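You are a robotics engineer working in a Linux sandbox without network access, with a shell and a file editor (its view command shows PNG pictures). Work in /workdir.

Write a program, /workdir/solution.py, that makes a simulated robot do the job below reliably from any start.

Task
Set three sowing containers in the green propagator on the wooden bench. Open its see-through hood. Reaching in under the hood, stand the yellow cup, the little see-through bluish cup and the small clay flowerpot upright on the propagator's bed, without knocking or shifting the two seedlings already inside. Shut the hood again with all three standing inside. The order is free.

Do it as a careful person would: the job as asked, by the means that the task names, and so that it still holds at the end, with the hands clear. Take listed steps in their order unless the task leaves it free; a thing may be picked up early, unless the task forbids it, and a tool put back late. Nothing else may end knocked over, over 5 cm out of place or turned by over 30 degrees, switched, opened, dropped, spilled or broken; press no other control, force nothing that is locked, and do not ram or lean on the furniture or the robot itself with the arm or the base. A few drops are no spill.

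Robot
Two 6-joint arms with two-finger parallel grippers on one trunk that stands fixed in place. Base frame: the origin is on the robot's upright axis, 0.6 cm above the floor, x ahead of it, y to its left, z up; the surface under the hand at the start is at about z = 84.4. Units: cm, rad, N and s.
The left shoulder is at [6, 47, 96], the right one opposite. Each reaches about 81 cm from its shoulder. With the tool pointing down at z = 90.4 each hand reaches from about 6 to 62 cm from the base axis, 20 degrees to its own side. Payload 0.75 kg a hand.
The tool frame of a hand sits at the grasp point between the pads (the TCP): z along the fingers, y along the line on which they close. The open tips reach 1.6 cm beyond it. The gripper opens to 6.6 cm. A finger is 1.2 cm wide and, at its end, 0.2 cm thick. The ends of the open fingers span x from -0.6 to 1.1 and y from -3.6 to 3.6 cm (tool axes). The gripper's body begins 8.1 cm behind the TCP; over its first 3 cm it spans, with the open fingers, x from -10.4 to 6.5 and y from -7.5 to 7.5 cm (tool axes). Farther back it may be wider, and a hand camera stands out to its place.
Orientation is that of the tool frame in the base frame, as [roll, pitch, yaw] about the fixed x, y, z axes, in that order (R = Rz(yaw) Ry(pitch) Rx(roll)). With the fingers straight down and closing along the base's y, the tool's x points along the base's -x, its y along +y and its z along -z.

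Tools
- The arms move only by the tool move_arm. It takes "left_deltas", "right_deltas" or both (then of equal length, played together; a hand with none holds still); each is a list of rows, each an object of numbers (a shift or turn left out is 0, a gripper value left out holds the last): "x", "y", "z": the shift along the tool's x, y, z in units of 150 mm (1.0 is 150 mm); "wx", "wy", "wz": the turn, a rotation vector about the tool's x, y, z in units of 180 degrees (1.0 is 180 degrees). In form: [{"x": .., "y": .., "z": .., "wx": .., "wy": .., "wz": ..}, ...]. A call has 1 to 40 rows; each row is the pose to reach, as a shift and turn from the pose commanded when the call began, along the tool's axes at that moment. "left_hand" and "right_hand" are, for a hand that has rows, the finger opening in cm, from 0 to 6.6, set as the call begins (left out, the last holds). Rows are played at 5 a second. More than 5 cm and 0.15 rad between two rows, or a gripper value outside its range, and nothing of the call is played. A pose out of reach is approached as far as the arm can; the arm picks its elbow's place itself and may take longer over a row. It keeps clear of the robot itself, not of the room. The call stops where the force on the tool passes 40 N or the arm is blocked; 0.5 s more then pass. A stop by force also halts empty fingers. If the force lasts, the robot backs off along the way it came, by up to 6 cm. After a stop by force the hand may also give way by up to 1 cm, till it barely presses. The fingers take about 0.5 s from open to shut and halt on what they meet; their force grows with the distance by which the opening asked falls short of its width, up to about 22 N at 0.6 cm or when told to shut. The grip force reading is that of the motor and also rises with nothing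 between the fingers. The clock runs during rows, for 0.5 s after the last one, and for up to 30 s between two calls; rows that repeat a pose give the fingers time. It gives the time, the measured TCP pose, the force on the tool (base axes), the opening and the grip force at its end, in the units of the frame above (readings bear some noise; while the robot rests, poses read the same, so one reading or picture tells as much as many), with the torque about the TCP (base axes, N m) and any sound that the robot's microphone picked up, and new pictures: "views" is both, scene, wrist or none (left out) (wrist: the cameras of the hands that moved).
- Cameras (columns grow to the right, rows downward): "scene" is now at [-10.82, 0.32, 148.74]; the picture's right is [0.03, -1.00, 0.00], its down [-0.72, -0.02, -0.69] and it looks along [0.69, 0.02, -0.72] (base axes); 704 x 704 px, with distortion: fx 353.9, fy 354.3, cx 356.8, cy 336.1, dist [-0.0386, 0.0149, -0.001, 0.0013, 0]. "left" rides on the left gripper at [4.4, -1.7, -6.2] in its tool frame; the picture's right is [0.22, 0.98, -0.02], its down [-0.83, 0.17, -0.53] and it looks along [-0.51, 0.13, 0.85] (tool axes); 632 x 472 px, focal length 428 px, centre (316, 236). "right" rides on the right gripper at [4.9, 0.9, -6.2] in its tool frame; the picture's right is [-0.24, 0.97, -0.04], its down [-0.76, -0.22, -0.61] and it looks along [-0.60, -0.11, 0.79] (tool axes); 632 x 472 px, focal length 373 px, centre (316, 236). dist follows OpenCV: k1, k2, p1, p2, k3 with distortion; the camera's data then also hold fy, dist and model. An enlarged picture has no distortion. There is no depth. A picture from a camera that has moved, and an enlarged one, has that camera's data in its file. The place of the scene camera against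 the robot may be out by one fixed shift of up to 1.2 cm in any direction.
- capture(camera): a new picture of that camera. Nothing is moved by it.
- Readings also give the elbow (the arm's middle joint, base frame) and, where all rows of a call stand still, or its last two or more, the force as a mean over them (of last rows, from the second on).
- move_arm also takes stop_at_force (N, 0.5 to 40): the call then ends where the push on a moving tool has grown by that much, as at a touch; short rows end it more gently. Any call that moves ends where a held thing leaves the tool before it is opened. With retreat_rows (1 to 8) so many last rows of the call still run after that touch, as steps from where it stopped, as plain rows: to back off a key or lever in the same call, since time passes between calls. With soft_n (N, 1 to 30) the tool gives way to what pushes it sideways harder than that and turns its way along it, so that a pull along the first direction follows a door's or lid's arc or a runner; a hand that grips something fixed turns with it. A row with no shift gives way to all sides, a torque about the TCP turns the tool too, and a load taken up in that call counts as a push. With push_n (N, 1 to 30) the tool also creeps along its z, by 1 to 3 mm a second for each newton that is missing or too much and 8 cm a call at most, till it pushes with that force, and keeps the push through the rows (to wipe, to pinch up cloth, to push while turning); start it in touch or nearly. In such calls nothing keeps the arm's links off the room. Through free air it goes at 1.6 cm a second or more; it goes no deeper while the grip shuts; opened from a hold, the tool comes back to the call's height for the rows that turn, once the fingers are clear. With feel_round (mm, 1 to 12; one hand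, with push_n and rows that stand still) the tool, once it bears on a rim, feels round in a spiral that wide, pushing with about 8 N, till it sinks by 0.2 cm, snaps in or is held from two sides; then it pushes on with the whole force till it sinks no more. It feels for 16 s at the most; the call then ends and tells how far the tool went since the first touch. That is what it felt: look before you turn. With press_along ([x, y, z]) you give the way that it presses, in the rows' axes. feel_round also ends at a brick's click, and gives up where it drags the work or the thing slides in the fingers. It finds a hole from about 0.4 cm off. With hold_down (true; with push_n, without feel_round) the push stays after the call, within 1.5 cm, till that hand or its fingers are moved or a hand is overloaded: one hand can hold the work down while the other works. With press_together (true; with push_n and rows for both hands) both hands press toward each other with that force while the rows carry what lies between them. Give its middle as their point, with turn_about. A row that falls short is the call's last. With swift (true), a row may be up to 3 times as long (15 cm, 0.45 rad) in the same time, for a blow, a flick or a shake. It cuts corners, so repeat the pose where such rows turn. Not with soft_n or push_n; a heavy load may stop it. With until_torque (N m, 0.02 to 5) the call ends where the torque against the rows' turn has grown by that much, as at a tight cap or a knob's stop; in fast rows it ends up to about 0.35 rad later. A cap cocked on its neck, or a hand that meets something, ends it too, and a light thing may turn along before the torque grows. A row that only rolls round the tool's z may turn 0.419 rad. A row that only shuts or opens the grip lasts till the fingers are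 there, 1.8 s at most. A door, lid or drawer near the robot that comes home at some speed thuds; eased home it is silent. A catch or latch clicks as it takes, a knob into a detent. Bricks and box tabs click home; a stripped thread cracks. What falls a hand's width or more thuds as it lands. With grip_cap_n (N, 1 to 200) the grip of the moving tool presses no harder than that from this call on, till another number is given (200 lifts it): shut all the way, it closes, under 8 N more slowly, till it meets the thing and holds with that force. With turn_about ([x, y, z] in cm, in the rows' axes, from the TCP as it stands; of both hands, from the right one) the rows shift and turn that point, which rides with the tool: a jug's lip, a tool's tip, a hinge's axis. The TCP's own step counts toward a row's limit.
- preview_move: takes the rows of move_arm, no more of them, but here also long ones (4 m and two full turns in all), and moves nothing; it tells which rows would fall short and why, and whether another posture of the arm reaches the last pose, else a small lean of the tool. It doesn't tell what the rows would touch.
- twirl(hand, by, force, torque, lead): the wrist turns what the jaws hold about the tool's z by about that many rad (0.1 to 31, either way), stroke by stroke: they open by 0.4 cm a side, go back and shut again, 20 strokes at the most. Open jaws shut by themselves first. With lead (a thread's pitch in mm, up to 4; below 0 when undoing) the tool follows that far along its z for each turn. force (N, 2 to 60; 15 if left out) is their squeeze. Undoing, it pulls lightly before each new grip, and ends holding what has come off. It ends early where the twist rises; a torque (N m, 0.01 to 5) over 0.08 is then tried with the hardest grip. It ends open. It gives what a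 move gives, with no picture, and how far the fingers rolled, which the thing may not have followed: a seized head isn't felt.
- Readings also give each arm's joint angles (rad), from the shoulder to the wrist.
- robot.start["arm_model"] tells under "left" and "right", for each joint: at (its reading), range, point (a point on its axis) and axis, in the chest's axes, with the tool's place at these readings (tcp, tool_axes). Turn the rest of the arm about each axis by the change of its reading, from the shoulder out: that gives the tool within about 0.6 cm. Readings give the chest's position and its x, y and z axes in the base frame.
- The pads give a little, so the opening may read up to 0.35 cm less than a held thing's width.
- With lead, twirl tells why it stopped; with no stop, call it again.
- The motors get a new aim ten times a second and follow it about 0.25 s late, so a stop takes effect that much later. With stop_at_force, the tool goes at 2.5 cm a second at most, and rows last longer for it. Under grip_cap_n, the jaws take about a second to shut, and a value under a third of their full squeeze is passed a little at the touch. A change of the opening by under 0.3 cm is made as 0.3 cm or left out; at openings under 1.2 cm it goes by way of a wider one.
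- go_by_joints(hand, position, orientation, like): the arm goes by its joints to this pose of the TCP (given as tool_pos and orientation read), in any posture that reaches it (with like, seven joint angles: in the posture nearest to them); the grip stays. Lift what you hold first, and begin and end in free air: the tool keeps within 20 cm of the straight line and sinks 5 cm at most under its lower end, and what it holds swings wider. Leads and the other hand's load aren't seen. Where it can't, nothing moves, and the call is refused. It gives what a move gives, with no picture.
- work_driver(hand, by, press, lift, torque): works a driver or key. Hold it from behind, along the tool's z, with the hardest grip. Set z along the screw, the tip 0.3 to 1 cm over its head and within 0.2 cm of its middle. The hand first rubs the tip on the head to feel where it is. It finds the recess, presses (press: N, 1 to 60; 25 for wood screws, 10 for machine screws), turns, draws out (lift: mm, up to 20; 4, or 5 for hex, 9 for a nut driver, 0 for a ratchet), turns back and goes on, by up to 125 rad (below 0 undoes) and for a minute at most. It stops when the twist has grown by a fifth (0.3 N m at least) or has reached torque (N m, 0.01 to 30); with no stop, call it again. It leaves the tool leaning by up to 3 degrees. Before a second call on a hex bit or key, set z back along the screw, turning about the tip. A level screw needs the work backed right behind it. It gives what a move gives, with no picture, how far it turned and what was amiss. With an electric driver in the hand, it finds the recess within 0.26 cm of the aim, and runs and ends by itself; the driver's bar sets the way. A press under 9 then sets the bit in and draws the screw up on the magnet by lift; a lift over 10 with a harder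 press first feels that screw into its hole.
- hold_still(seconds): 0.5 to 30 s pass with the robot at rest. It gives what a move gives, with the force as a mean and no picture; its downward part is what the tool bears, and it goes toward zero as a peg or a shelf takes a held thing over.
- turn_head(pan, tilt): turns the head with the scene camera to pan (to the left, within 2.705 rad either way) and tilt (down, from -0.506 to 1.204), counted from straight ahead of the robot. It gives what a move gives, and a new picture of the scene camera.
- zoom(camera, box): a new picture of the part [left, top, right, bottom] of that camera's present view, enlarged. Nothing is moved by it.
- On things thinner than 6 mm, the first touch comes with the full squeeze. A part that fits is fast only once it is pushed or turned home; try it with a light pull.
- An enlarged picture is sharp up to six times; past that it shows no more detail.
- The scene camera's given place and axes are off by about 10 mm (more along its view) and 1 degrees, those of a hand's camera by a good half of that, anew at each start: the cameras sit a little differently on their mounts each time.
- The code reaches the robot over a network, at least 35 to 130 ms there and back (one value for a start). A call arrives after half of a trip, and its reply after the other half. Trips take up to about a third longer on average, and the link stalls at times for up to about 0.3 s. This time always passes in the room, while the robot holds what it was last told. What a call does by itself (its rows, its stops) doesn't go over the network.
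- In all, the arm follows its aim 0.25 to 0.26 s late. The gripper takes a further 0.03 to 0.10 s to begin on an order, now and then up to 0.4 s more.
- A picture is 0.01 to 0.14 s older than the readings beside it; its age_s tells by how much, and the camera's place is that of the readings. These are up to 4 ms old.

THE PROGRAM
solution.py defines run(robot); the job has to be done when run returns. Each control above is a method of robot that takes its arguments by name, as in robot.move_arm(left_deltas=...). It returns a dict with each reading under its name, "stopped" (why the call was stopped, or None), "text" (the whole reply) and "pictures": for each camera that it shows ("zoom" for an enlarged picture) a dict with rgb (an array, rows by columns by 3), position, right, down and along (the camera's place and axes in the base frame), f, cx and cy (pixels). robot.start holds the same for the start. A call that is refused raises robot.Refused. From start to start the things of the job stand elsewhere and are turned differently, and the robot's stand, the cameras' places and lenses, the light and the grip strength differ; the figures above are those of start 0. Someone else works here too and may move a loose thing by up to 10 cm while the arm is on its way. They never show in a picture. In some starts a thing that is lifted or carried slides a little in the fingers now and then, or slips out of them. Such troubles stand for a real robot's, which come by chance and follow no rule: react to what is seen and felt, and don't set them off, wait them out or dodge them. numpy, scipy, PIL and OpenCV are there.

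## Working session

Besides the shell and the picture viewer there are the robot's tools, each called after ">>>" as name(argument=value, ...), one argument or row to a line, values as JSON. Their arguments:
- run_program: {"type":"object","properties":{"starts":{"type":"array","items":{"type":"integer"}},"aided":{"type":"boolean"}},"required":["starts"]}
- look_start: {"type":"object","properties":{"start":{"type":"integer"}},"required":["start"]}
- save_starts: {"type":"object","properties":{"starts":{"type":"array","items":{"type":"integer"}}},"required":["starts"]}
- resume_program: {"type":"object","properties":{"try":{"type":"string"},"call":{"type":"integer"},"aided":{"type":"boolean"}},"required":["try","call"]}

Start 0 reads:
time: 0.0
left_tool_pos: [30.0, 46.96, 115.72]
left_orientation: [3.14, -0.009, -3.14]
left_wrist_force: [0.7, -0.7, -0.2]
left_moment: [0.01, -0.07, -0.01]
left_width: 6.61
left_grasp_force: 0.1
left_joint angles: [0.003, -0.337, 0.0, 1.588, -0.002, 1.901, 0.002]
left_elbow: [1.69, 47.0, 126.32]
right_tool_pos: [29.98, -46.97, 115.79]
right_orientation: [3.14, -0.007, 3.14]
right_wrist_force: [0.2, 0.3, -0.7]
right_moment: [-0.01, -0.03, -0.03]
right_width: 6.61
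right_grasp_force: 0.1
right_joint angles: [0.0, -0.337, 0.0, 1.587, 0.002, 1.899, 0.002]
right_elbow: [1.69, -47.01, 126.3]
chest position: [-0.01, 0.0, 96.01]
chest axes: [[1.0, 0.0, 0.0], [0.0, 1.0, 0.0], [0.0, 0.0, 1.0]]
head pan, tilt: [0.031, 0.81]
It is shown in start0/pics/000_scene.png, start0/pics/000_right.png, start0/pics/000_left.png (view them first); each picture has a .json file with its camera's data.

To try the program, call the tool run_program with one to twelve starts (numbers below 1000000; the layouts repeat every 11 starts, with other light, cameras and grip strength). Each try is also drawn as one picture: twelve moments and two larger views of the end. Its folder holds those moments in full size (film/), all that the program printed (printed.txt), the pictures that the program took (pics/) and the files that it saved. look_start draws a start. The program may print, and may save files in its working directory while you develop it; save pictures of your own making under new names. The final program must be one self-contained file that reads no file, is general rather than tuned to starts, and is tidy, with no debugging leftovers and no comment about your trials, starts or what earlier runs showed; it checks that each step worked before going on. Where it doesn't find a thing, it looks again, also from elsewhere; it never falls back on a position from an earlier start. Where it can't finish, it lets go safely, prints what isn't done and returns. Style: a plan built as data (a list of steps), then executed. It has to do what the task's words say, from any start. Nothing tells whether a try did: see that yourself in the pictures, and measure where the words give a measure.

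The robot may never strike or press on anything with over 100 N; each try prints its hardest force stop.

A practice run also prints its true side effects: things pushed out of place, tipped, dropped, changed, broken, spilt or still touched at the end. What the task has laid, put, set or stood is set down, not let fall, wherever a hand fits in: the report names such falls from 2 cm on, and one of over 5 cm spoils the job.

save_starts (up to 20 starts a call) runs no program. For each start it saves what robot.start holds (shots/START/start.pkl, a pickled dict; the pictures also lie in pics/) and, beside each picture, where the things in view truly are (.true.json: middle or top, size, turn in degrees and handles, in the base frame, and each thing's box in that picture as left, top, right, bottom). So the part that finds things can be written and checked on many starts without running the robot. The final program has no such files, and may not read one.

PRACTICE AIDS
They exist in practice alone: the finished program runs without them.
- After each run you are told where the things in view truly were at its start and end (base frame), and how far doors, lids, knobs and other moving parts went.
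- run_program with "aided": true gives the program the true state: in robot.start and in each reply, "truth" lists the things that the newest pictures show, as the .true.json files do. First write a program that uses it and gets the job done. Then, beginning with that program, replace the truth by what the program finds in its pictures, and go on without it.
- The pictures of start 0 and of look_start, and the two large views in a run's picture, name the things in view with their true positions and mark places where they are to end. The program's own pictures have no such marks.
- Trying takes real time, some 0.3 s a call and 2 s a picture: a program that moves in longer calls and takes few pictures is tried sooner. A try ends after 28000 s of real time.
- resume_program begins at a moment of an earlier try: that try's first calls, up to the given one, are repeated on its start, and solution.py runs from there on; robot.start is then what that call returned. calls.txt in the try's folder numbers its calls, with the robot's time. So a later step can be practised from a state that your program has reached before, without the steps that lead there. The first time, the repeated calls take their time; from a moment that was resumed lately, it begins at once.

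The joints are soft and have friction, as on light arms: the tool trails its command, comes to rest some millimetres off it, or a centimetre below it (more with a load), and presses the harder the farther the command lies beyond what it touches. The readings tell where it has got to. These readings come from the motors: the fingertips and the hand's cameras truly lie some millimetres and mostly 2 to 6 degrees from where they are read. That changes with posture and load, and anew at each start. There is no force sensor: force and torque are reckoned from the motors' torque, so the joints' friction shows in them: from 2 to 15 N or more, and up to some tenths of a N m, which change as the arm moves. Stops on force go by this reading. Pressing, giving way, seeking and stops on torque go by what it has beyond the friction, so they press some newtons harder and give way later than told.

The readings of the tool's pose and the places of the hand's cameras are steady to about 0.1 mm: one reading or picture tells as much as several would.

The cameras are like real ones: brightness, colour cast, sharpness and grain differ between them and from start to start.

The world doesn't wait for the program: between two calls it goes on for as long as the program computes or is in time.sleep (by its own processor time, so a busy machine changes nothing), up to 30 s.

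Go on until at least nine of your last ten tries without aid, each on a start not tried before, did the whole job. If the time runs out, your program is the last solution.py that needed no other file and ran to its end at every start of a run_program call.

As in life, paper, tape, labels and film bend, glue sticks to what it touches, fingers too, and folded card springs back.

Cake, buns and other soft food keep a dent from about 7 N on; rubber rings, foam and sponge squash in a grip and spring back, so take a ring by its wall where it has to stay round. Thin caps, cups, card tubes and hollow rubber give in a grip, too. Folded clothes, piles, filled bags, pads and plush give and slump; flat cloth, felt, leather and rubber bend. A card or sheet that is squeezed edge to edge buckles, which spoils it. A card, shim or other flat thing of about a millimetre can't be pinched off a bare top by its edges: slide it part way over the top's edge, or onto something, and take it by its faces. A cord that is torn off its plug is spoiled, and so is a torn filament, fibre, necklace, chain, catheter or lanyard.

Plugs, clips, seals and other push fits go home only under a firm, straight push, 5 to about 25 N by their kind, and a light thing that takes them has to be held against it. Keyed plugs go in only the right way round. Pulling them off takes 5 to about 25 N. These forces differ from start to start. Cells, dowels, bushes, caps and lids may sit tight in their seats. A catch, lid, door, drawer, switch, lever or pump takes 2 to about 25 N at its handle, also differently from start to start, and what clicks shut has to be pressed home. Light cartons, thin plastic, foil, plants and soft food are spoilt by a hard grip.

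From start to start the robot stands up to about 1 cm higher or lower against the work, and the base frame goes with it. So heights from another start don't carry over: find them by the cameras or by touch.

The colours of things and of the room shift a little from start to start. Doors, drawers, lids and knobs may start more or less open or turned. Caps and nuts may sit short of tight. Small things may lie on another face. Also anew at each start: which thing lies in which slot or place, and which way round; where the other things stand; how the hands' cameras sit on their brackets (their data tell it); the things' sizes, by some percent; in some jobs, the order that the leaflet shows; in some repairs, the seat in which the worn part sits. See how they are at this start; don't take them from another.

```bash
cd /workdir && ls -laR . | head -50 && cat start0/pics/*.json; nproc; free -g; python3 -c "import numpy, scipy, cv2, PIL; print(numpy.__version__, scipy.__version__, cv2.__version__, PIL.__version__)"; pip list 2>/dev/null
```

```text
.:
total 16
drwxr-xr-x  4 agent agent 4096 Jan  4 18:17 .
drwxr-xr-x 22 root  root  4096 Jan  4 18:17 ..
drwxr-xr-x  2 agent agent 4096 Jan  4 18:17 pics
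drwxr-xr-x  3 agent agent 4096 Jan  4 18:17 start0

./pics:
total 8
drwxr-xr-x 2 agent agent 4096 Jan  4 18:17 .
drwxr-xr-x 4 agent agent 4096 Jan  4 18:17 ..

./start0:
total 12
drwxr-xr-x 3 agent agent 4096 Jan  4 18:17 .
drwxr-xr-x 4 agent agent 4096 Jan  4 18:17 ..
drwxr-xr-x 2 agent agent 4096 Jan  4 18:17 pics

./start0/pics:
total 1512
drwxr-xr-x 2 agent agent   4096 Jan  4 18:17 .
drwxr-xr-x 3 agent agent   4096 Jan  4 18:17 ..
-rw-r--r-- 1 agent agent    194 Jan  1  1970 000_left.json
-rw-r--r-- 1 agent agent 426931 Jan  1  1970 000_left.png
-rw-r--r-- 1 agent agent    197 Jan  1  1970 000_right.json
-rw-r--r-- 1 agent agent 481987 Jan  1  1970 000_right.png
-rw-r--r-- 1 agent agent    274 Jan  1  1970 000_scene.json
-rw-r--r-- 1 agent agent 613444 Jan  1  1970 000_scene.png
{"position": [25.75, 45.18, 121.93], "right": [-0.2204, 0.975, 0.0273], "down": [0.8356, 0.1742, 0.521], "along": [0.5032, 0.1377, -0.8531], "f": 427.6, "cx": 316.0, "cy": 236.0, "age_s": 0.049}{"position": [25.17, -46.06, 122.12], "right": [0.2444, 0.9687, 0.0442], "down": [0.7683, -0.2213, 0.6006], "along": [0.5916, -0.1128, -0.7983], "f": 372.9, "cx": 316.0, "cy": 236.0, "age_s": 0.03}{"position": [-10.82, 0.32, 148.74], "right": [0.0322, -0.9995, 0.0], "down": [-0.7242, -0.0233, -0.6892], "along": [0.6889, 0.0222, -0.7245], "f": 353.9, "cx": 356.8, "cy": 336.1, "fy": 354.3, "dist": [-0.0386, 0.0149, -0.001, 0.0013, 0], "model": "radial", "age_s": 0.036}2
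               total        used        free      shared  buff/cache   available
Mem:               3           0           3           0           0           3
Swap:              0           0           0
2.3.5 1.16.1 4.12.0 12.3.0
```

View /workdir/start0/pics/000_scene.png

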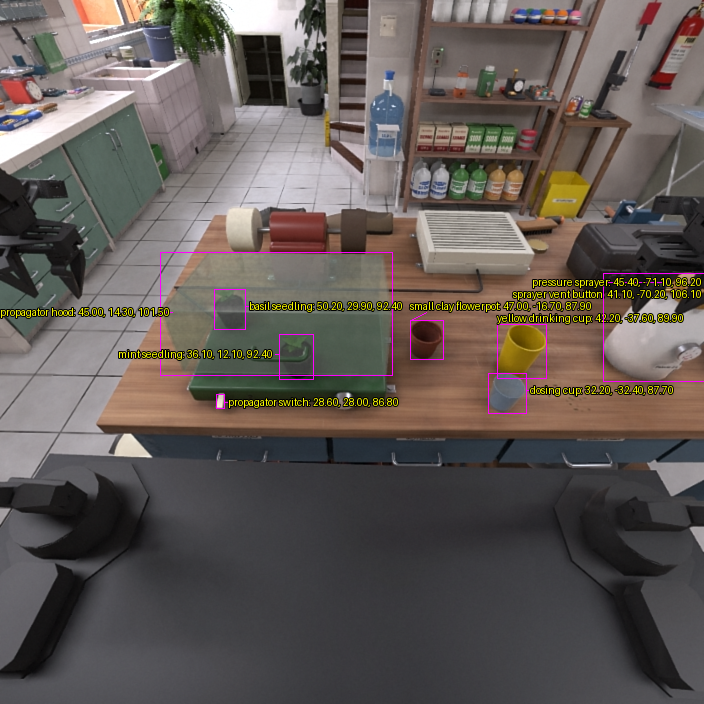

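View /workdir/start0/pics/000_right.png

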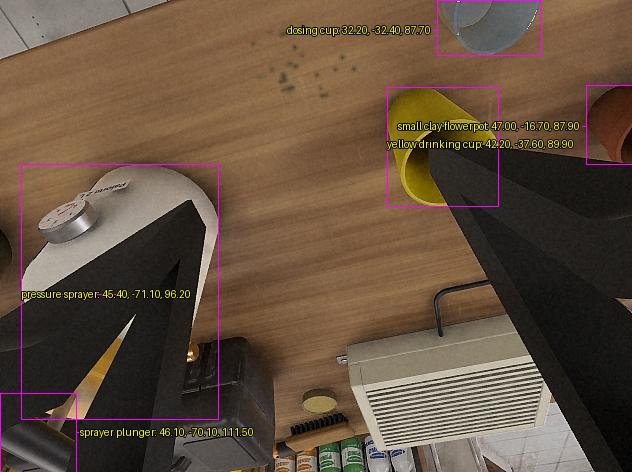

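View /workdir/start0/pics/000_left.png

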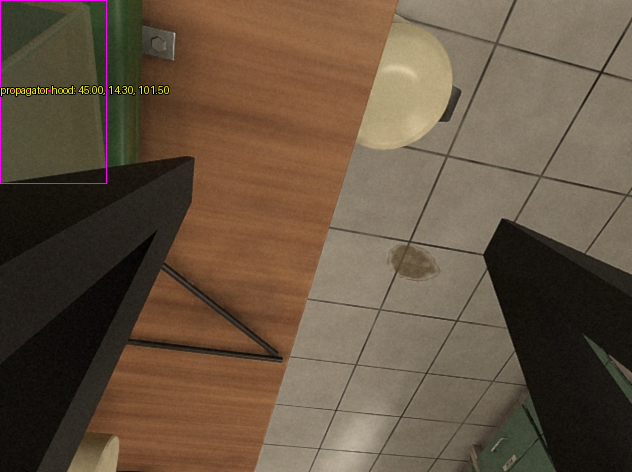

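>>> save_starts(
  starts=[0,1,2,3,4,5,6,7,8,9,10,11,12,13,14,15,16,17,18,19],
)

```text
shots/0: start.pkl, pics/000_scene.true.json, pics/000_right.true.json, pics/000_left.true.json
shots/1: start.pkl, pics/000_scene.true.json, pics/000_right.true.json, pics/000_left.true.json
shots/2: start.pkl, pics/000_scene.true.json, pics/000_right.true.json, pics/000_left.true.json
shots/3: start.pkl, pics/000_scene.true.json, pics/000_right.true.json, pics/000_left.true.json
shots/4: start.pkl, pics/000_scene.true.json, pics/000_right.true.json, pics/000_left.true.json
shots/5: start.pkl, pics/000_scene.true.json, pics/000_right.true.json, pics/000_left.true.json
shots/6: start.pkl, pics/000_scene.true.json, pics/000_right.true.json, pics/000_left.true.json
shots/7: start.pkl, pics/000_scene.true.json, pics/000_right.true.json, pics/000_left.true.json
shots/8: start.pkl, pics/000_scene.true.json, pics/000_right.true.json, pics/000_left.true.json
shots/9: start.pkl, pics/000_scene.true.json, pics/000_right.true.json, pics/000_left.true.json
shots/10: start.pkl, pics/000_scene.true.json, pics/000_right.true.json, pics/000_left.true.json
shots/11: start.pkl, pics/000_scene.true.json, pics/000_right.true.json, pics/000_left.true.json
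shots/12: start.pkl, pics/000_scene.true.json, pics/000_right.true.json, pics/000_left.true.json
shots/13: start.pkl, pics/000_scene.true.json, pics/000_right.true.json, pics/000_left.true.json
shots/14: start.pkl, pics/000_scene.true.json, pics/000_right.true.json, pics/000_left.true.json
shots/15: start.pkl, pics/000_scene.true.json, pics/000_right.true.json, pics/000_left.true.json
shots/16: start.pkl, pics/000_scene.true.json, pics/000_right.true.json, pics/000_left.true.json
shots/17: start.pkl, pics/000_scene.true.json, pics/000_right.true.json, pics/000_left.true.json
shots/18: start.pkl, pics/000_scene.true.json, pics/000_right.true.json, pics/000_left.true.json
shots/19: start.pkl, pics/000_scene.true.json, pics/000_right.true.json, pics/000_left.true.json
```

```bash
cd /workdir && ls shots/0/pics && cat shots/0/pics/000_scene.true.json && python3 -c "
import pickle
s=pickle.load(open('shots/0/start.pkl','rb'))
for k,v in s.items():
    if k=='pictures':
        for c,p in v.items():
            print(c,{a:(b if a!='rgb' else b.shape) for a,b in p.items()})
    else: print(k,':',v)
"
```

```text
000_left.json
000_left.png
000_left.true.json
000_right.json
000_right.png
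000_right.true.json
000_scene.json
000_scene.png
000_scene.true.json
{"time_s": 0.0, "things": [{"name": "propagator hood", "centre": [45.0, 14.3, 101.5], "handles": [[29.3, 14.0, 101.0]], "moves": "turns", "axis": [-0.02, 1.0, 0.0], "pivot": [56.4, 14.5, 90.5], "now": 9.4, "shut_open": [0.0, 48.0], "box": [160, 252, 392, 375]}, {"name": "dosing cup", "centre": [32.2, -32.4, 87.7], "size": [6.5, 6.3, 6.5], "yaw": 127.0, "tilt": 0, "foot_top_z": [84.4, 91.0], "box": [488, 373, 526, 413]}, {"name": "yellow drinking cup", "centre": [42.2, -37.6, 89.9], "size": [8.2, 8.0, 10.8], "yaw": -86.0, "tilt": 0, "foot_top_z": [84.4, 95.3], "box": [497, 324, 546, 378]}, {"name": "small clay flowerpot", "centre": [47.0, -16.7, 87.9], "size": [7.8, 7.8, 6.8], "yaw": -138.0, "tilt": 0, "foot_top_z": [84.4, 91.3], "box": [410, 320, 443, 359]}, {"name": "basil seedling", "centre": [50.2, 29.9, 92.4], "size": [6.9, 6.9, 6.0], "yaw": -53.0, "tilt": 0, "foot_top_z": [89.4, 95.4], "box": [214, 289, 245, 329]}, {"name": "mint seedling", "centre": [36.1, 12.1, 92.4], "size": [6.9, 6.9, 6.0], "yaw": 83.0, "tilt": 0, "foot_top_z": [89.4, 95.4], "box": [279, 334, 313, 379]}, {"name": "sprayer vent button", "centre": [41.1, -70.2, 106.1], "handles": [[40.7, -70.2, 106.1]], "moves": "slides", "axis": [1.0, 0.02, 0.0], "now": -0.0, "shut_open": [0.0, 0.5], "box": [705, 302, 717, 311]}, {"name": "sprayer plunger", "centre": [46.1, -70.1, 111.5], "handles": [[46.1, -70.1, 111.5]], "moves": "slides", "axis": [0.0, 0.0, 1.0], "now": -0.0, "shut_open": [0.0, 10.0]}, {"name": "propagator switch", "centre": [28.6, 28.0, 86.8], "handles": [[28.2, 28.0, 86.7]], "moves": "turns", "axis": [-0.02, 1.0, 0.0], "pivot": [30.3, 28.0, 87.4], "now": -0.0, "shut_open": [0.0, 40.0], "box": [216, 394, 224, 408]}, {"name":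 "pressure sprayer", "centre": [45.4, -71.1, 96.2], "size": [22.0, 16.5, 23.5], "yaw": -89.0, "tilt": 0, "foot_top_z": [84.4, 107.9], "box": [603, 273, 731, 381]}]}stopped : None
text : time: 0.0
left_tool_pos: [30.0, 46.96, 115.72]
left_orientation: [3.14, -0.009, -3.14]
left_wrist_force: [0.7, -0.7, -0.2]
left_moment: [0.01, -0.07, -0.01]
left_width: 6.61
left_grasp_force: 0.1
left_joint angles: [0.003, -0.337, 0.0, 1.588, -0.002, 1.901, 0.002]
left_elbow: [1.69, 47.0, 126.32]
right_tool_pos: [29.98, -46.97, 115.79]
right_orientation: [3.14, -0.007, 3.14]
right_wrist_force: [0.2, 0.3, -0.7]
right_moment: [-0.01, -0.03, -0.03]
right_width: 6.61
right_grasp_force: 0.1
right_joint angles: [0.0, -0.337, 0.0, 1.587, 0.002, 1.899, 0.002]
right_elbow: [1.69, -47.01, 126.3]
chest position: [-0.01, 0.0, 96.01]
chest axes: [[1.0, 0.0, 0.0], [0.0, 1.0, 0.0], [0.0, 0.0, 1.0]]
head pan, tilt: [0.031, 0.81]
time : 0.0
left_tool_pos : [30.0, 46.96, 115.72]
left_orientation : [3.14, -0.009, -3.14]
left_wrist_force : [0.7, -0.7, -0.2]
left_moment : [0.01, -0.07, -0.01]
left_width : 6.61
left_grasp_force : 0.1
left_joint angles : [0.003, -0.337, 0.0, 1.588, -0.002, 1.901, 0.002]
left_elbow : [1.69, 47.0, 126.32]
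right_tool_pos : [29.98, -46.97, 115.79]
right_orientation : [3.14, -0.007, 3.14]
right_wrist_force : [0.2, 0.3, -0.7]
right_moment : [-0.01, -0.03, -0.03]
right_width : 6.61
right_grasp_force : 0.1
right_joint angles : [0.0, -0.337, 0.0, 1.587, 0.002, 1.899, 0.002]
right_elbow : [1.69, -47.01, 126.3]
chest position : [-0.01, 0.0, 96.01]
chest axes : [[1.0, 0.0, 0.0], [0.0, 1.0, 0.0], [0.0, 0.0, 1.0]]
head pan, tilt : [0.031, 0.81]
scene {'position': array([-10.82,   0.32, 148.74]), 'right': array([ 0.0322, -0.9995,  0.    ]), 'down': array([-0.7242, -0.0233, -0.6892]), 'along': array([ 0.6889,  0.0222, -0.7245]), 'f': 353.9, 'cx': 356.8, 'cy': 336.1, 'fy': 354.3, 'dist': array([-0.0386,  0.0149, -0.001 ,  0.0013,  0.    ]), 'model': 'radial', 'age_s': 0.036, 'rgb': (704, 704, 3)}
right {'position': array([ 25.17, -46.06, 122.12]), 'right': array([0.2444, 0.9687, 0.0442]), 'down': array([ 0.7683, -0.2213,  0.6006]), 'along': array([ 0.5916, -0.1128, -0.7983]), 'f': 372.9, 'cx': 316.0, 'cy': 236.0, 'age_s': 0.03, 'rgb': (472, 632, 3)}
left {'position': array([ 25.75,  45.18, 121.93]), 'right': array([-0.2204,  0.975 ,  0.0273]), 'down': array([0.8356, 0.1742, 0.521 ]), 'along': array([ 0.5032,  0.1377, -0.8531]), 'f': 427.6, 'cx': 316.0, 'cy': 236.0, 'age_s': 0.049, 'rgb': (472, 632, 3)}
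arm_model : {'left': {'at': [0.00262, -0.33685, 0.0, 1.58808, -0.00175, 1.90031, 0.00262], 'range': [[-3.05433, 3.05433], [-1.81514, 1.22173], [0.0, 0.0], [0.03491, 3.10669], [-3.05433, 3.05433], [-1.8326, 2.19911], [-3.05433, 3.05433]], 'point': [[6.0, 47.0, -4.81], [6.0, 47.0, 0.0], [6.0, 47.0, 0.0], [1.71, 47.01, 30.28], [20.69, 46.96, 36.57], [30.19, 46.94, 39.71], [30.09, 46.95, 29.23]], 'axis': [[0.0, 0.0, -1.0], [0.0026, 1.0, 0.0], [0.0, 0.0, 0.0], [0.0026, 1.0, 0.0], [-0.9494, 0.0025, -0.3141], [0.0021, 1.0, 0.0016], [0.0099, -0.0017, 1.0]], 'slides': [False, False, False, False, False, False, False], 'tcp': [30.0, 46.97, 19.73], 'tool_axes': [[-1.0, -0.0013, 0.0091], [-0.0013, 1.0, 0.0017], [-0.0091, 0.0017, -1.0]]}, 'right': {'at': [-0.00035, -0.33755, 0.0, 1.58703, 0.00209, 1.89944, 0.00157], 'range': [[-3.05433, 3.05433], [-1.81514, 1.22173], [0.0, 0.0], [0.03491, 3.10669], [-3.05433, 3.05433], [-1.8326, 2.19911], [-3.05433, 3.05433]], 'point': [[6.0, -47.0, -4.8], [6.0, -47.0, 0.0], [6.0, -47.0, 0.0], [1.68, -47.0, 30.28], [20.66, -47.01, 36.59], [30.15, -47.01, 39.75], [30.07, -46.99, 29.28]], 'axis': [[0.0, 0.0, 1.0], [0.0004, 1.0, 0.0], [0.0, 0.0, 0.0], [0.0004, 1.0, 0.0], [0.9488, -0.0004, 0.3158], [-0.0003, 1.0, 0.0021], [-0.0073, 0.0021, -1.0]], 'slides': [False, False, False, False, False, False, False], 'tcp': [30.01, -46.97, 19.78], 'tool_axes': [[-1.0, 0.002, 0.0065], [0.002, 1.0, 0.002], [-0.0065, 0.0021, -1.0]]}}
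```

```bash
cd /workdir && python3 -c "
from PIL import Image
W=Image.new('RGB',(704*3,400*4))
for i in range(12):
    im=Image.open(f'shots/{i}/pics/000_scene.png').crop((0,100,704,500))
    W.paste(im,((i%3)*704,(i//3)*400))
W.save('pics/m.png')
"
```

```text
(no output)
```

View /workdir/pics/m.png

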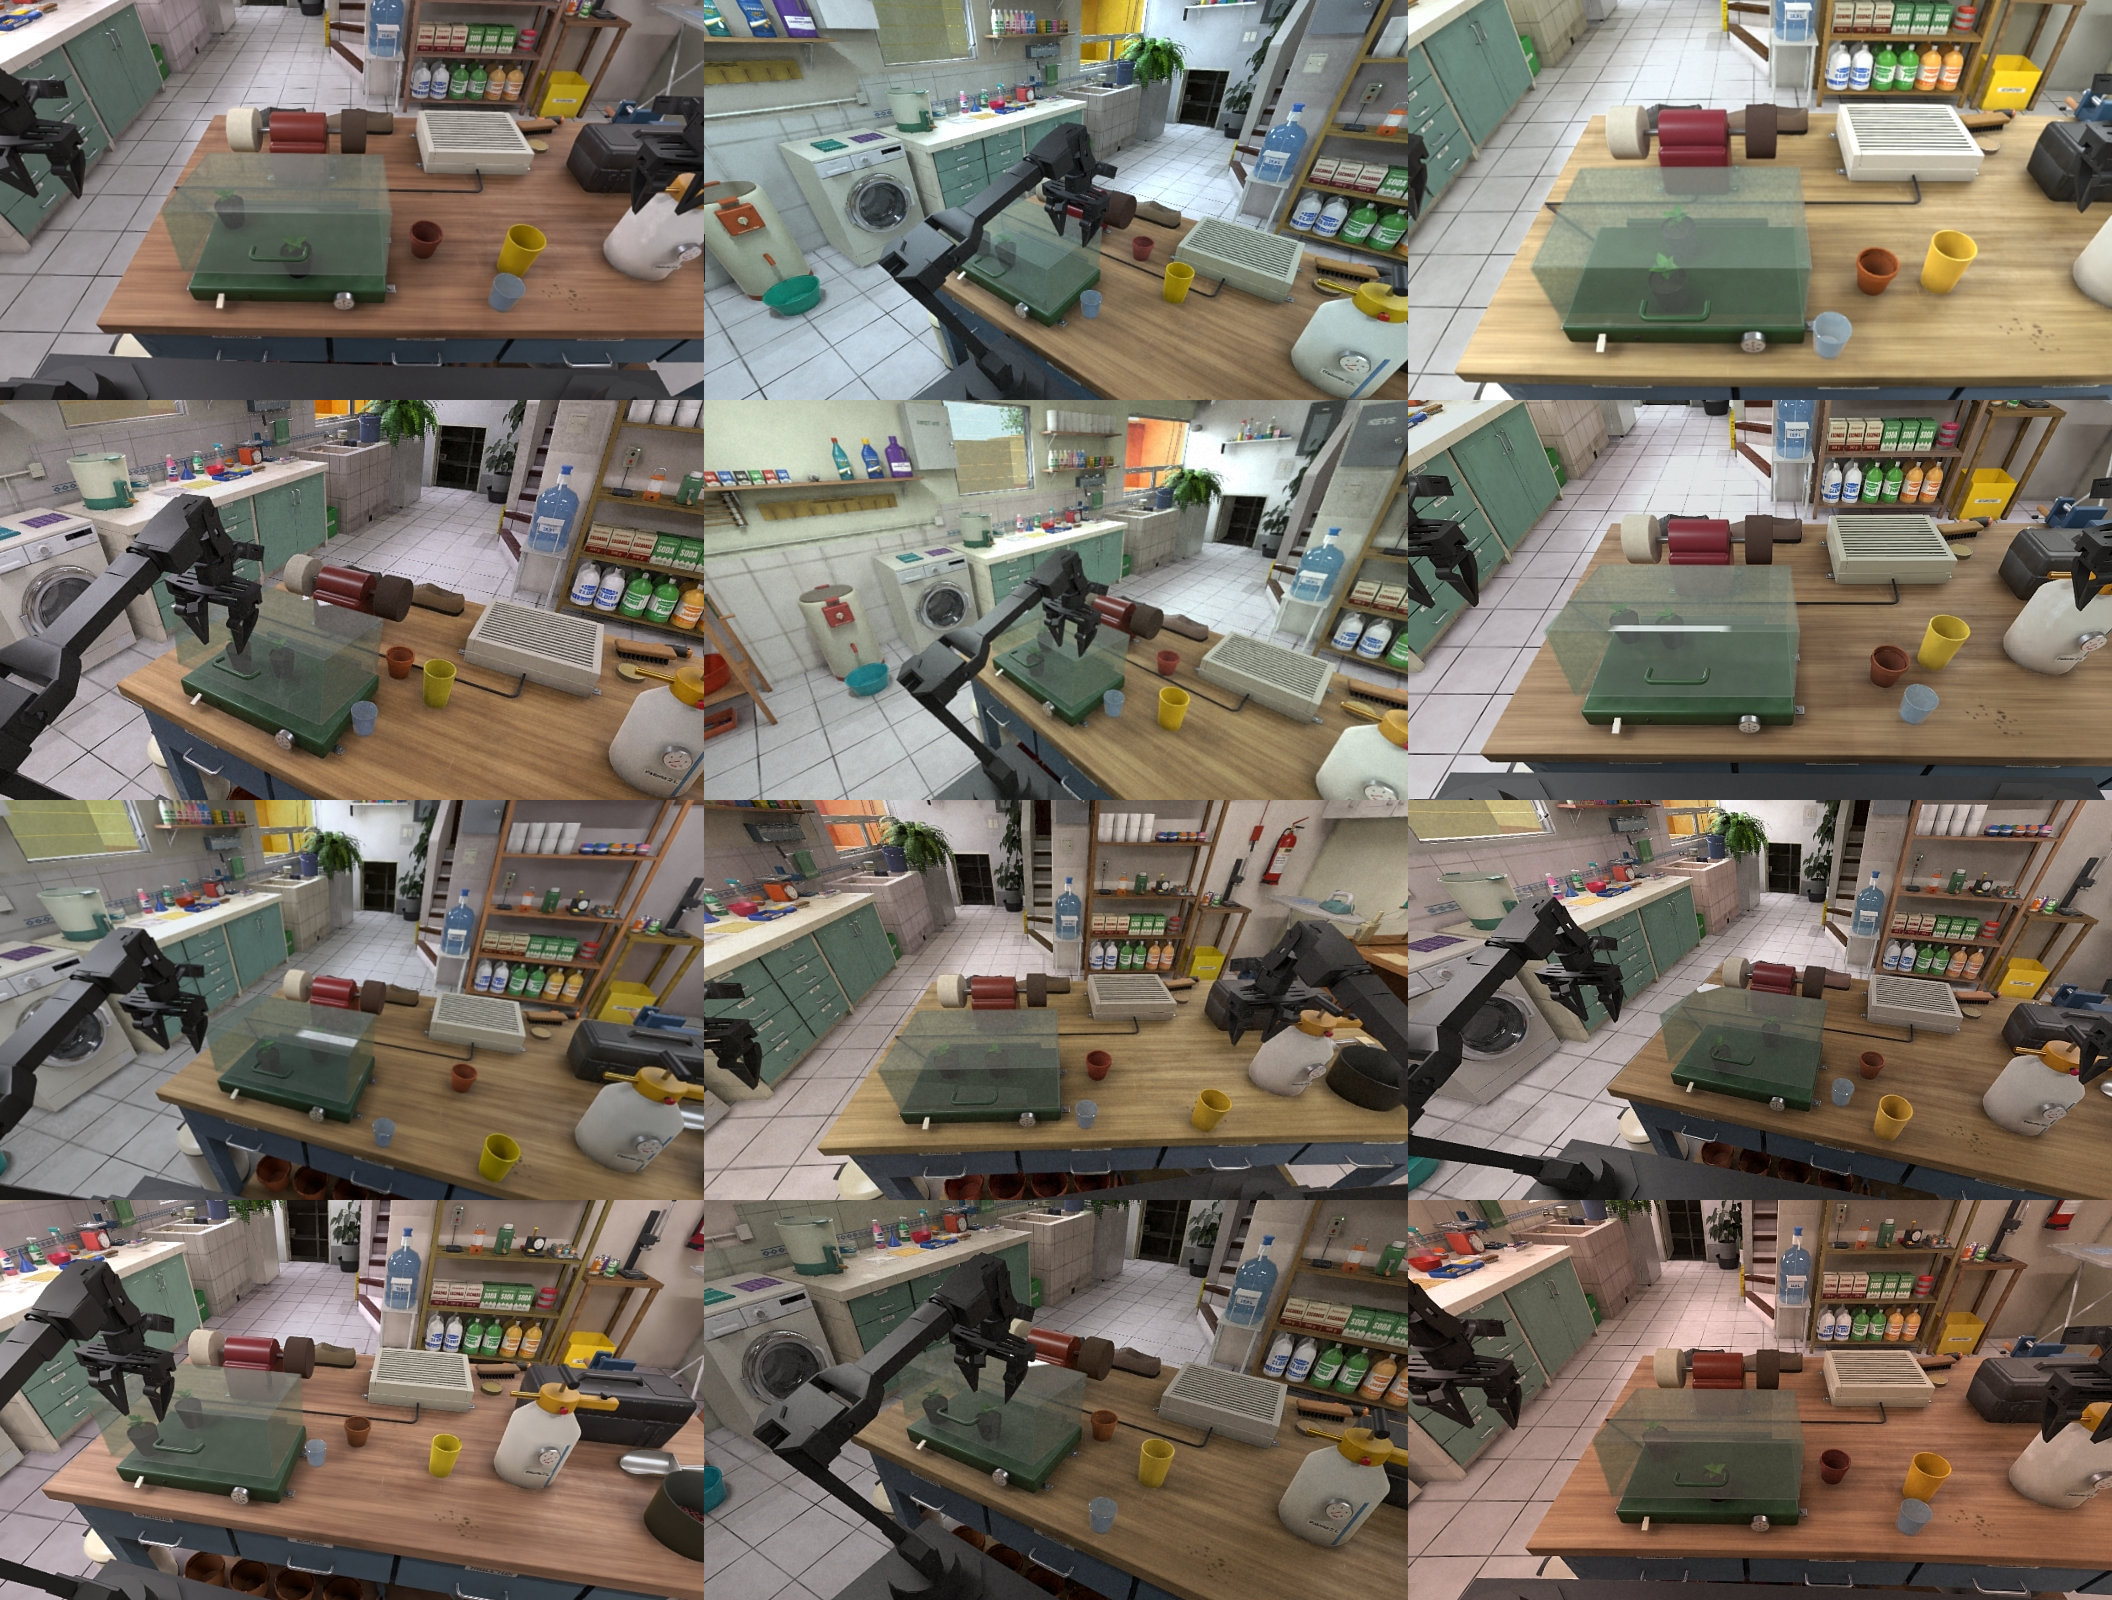

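```bash
cd /workdir && cat > tab.py <<'E'
import json,pickle,sys,numpy as np,glob
def truth(i):
    T={}
    for c in ['scene','left','right']:
        for t in json.load(open(f'shots/{i}/pics/000_{c}.true.json'))['things']: T[t['name']]=t
    return T
if __name__=='__main__':
  for i in sorted(int(p.split('/')[1]) for p in glob.glob('shots/*')):
    T=truth(i); s=pickle.load(open(f'shots/{i}/start.pkl','rb'))
    h=T['propagator hood']; ax=np.array(h['axis']); ax/=np.linalg.norm(ax); ex=np.array([ax[1],-ax[0],0]); P=np.array(h['pivot'])
    def L(p): 
        d=np.array(p)-P; return [round(float(v),1) for v in (d@ex,d@ax,d[2])]
    print('==',i,'pivot',h['pivot'],'yaw %.1f'%np.degrees(np.arctan2(ex[1],ex[0])),'now',h['now'],h['shut_open'],'handle',h['handles'],L(h['handles'][0]),'ctr',L(h['centre']),'head',s['head pan, tilt'],s['left_tool_pos'],s['right_tool_pos'], s['pictures']['scene']['position'],s['pictures']['scene']['f'])
    for n,t in T.items():
        if n!='propagator hood' and 'sprayer ' not in n: print('    ',n,t['centre'],L(t['centre']),t.get('size'),t.get('foot_top_z'))
E
python3 tab.py
```

```text
== 0 pivot [56.4, 14.5, 90.5] yaw 1.1 now 9.4 [0.0, 48.0] handle [[29.3, 14.0, 101.0]] [-27.1, 0.0, 10.5] ctr [-11.4, 0.0, 11.0] head [0.031, 0.81] [30.0, 46.96, 115.72] [29.98, -46.97, 115.79] [-10.82   0.32 148.74] 353.9
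     dosing cup [32.2, -32.4, 87.7] [-25.1, -46.4, -2.8] [6.5, 6.3, 6.5] [84.4, 91.0]
     yellow drinking cup [42.2, -37.6, 89.9] [-15.2, -51.8, -0.6] [8.2, 8.0, 10.8] [84.4, 95.3]
     small clay flowerpot [47.0, -16.7, 87.9] [-10.0, -31.0, -2.6] [7.8, 7.8, 6.8] [84.4, 91.3]
     basil seedling [50.2, 29.9, 92.4] [-5.9, 15.5, 1.9] [6.9, 6.9, 6.0] [89.4, 95.4]
     mint seedling [36.1, 12.1, 92.4] [-20.3, -2.0, 1.9] [6.9, 6.9, 6.0] [89.4, 95.4]
     propagator switch [28.6, 28.0, 86.8] [-27.5, 14.1, -3.7] None None
     pressure sprayer [45.4, -71.1, 96.2] [-12.7, -85.4, 5.7] [22.0, 16.5, 23.5] [84.4, 107.9]
== 1 pivot [49.6, 75.9, 90.8] yaw 6.9 now -0.0 [0.0, 48.0] handle [[21.3, 72.4, 96.8]] [-28.5, -0.1, 6.0] ctr [-13.0, -0.0, 9.0] head [0.789, 0.627] [30.01, 47.04, 115.72] [30.02, -46.99, 115.74] [-12.99   7.76 150.65] 319.2
     dosing cup [39.0, 48.2, 87.9] [-13.9, -26.2, -2.9] [6.1, 5.9, 6.1] [84.8, 90.9]Traceback (most recent call last):
  File "/workdir/tab.py", line 15, in <module>
    if n!='propagator hood' and 'sprayer ' not in n: print('    ',n,t['centre'],L(t['centre']),t.get('size'),t.get('foot_top_z'))
                                                                    ~^^^^^^^^^^
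KeyError: 'centre'
```

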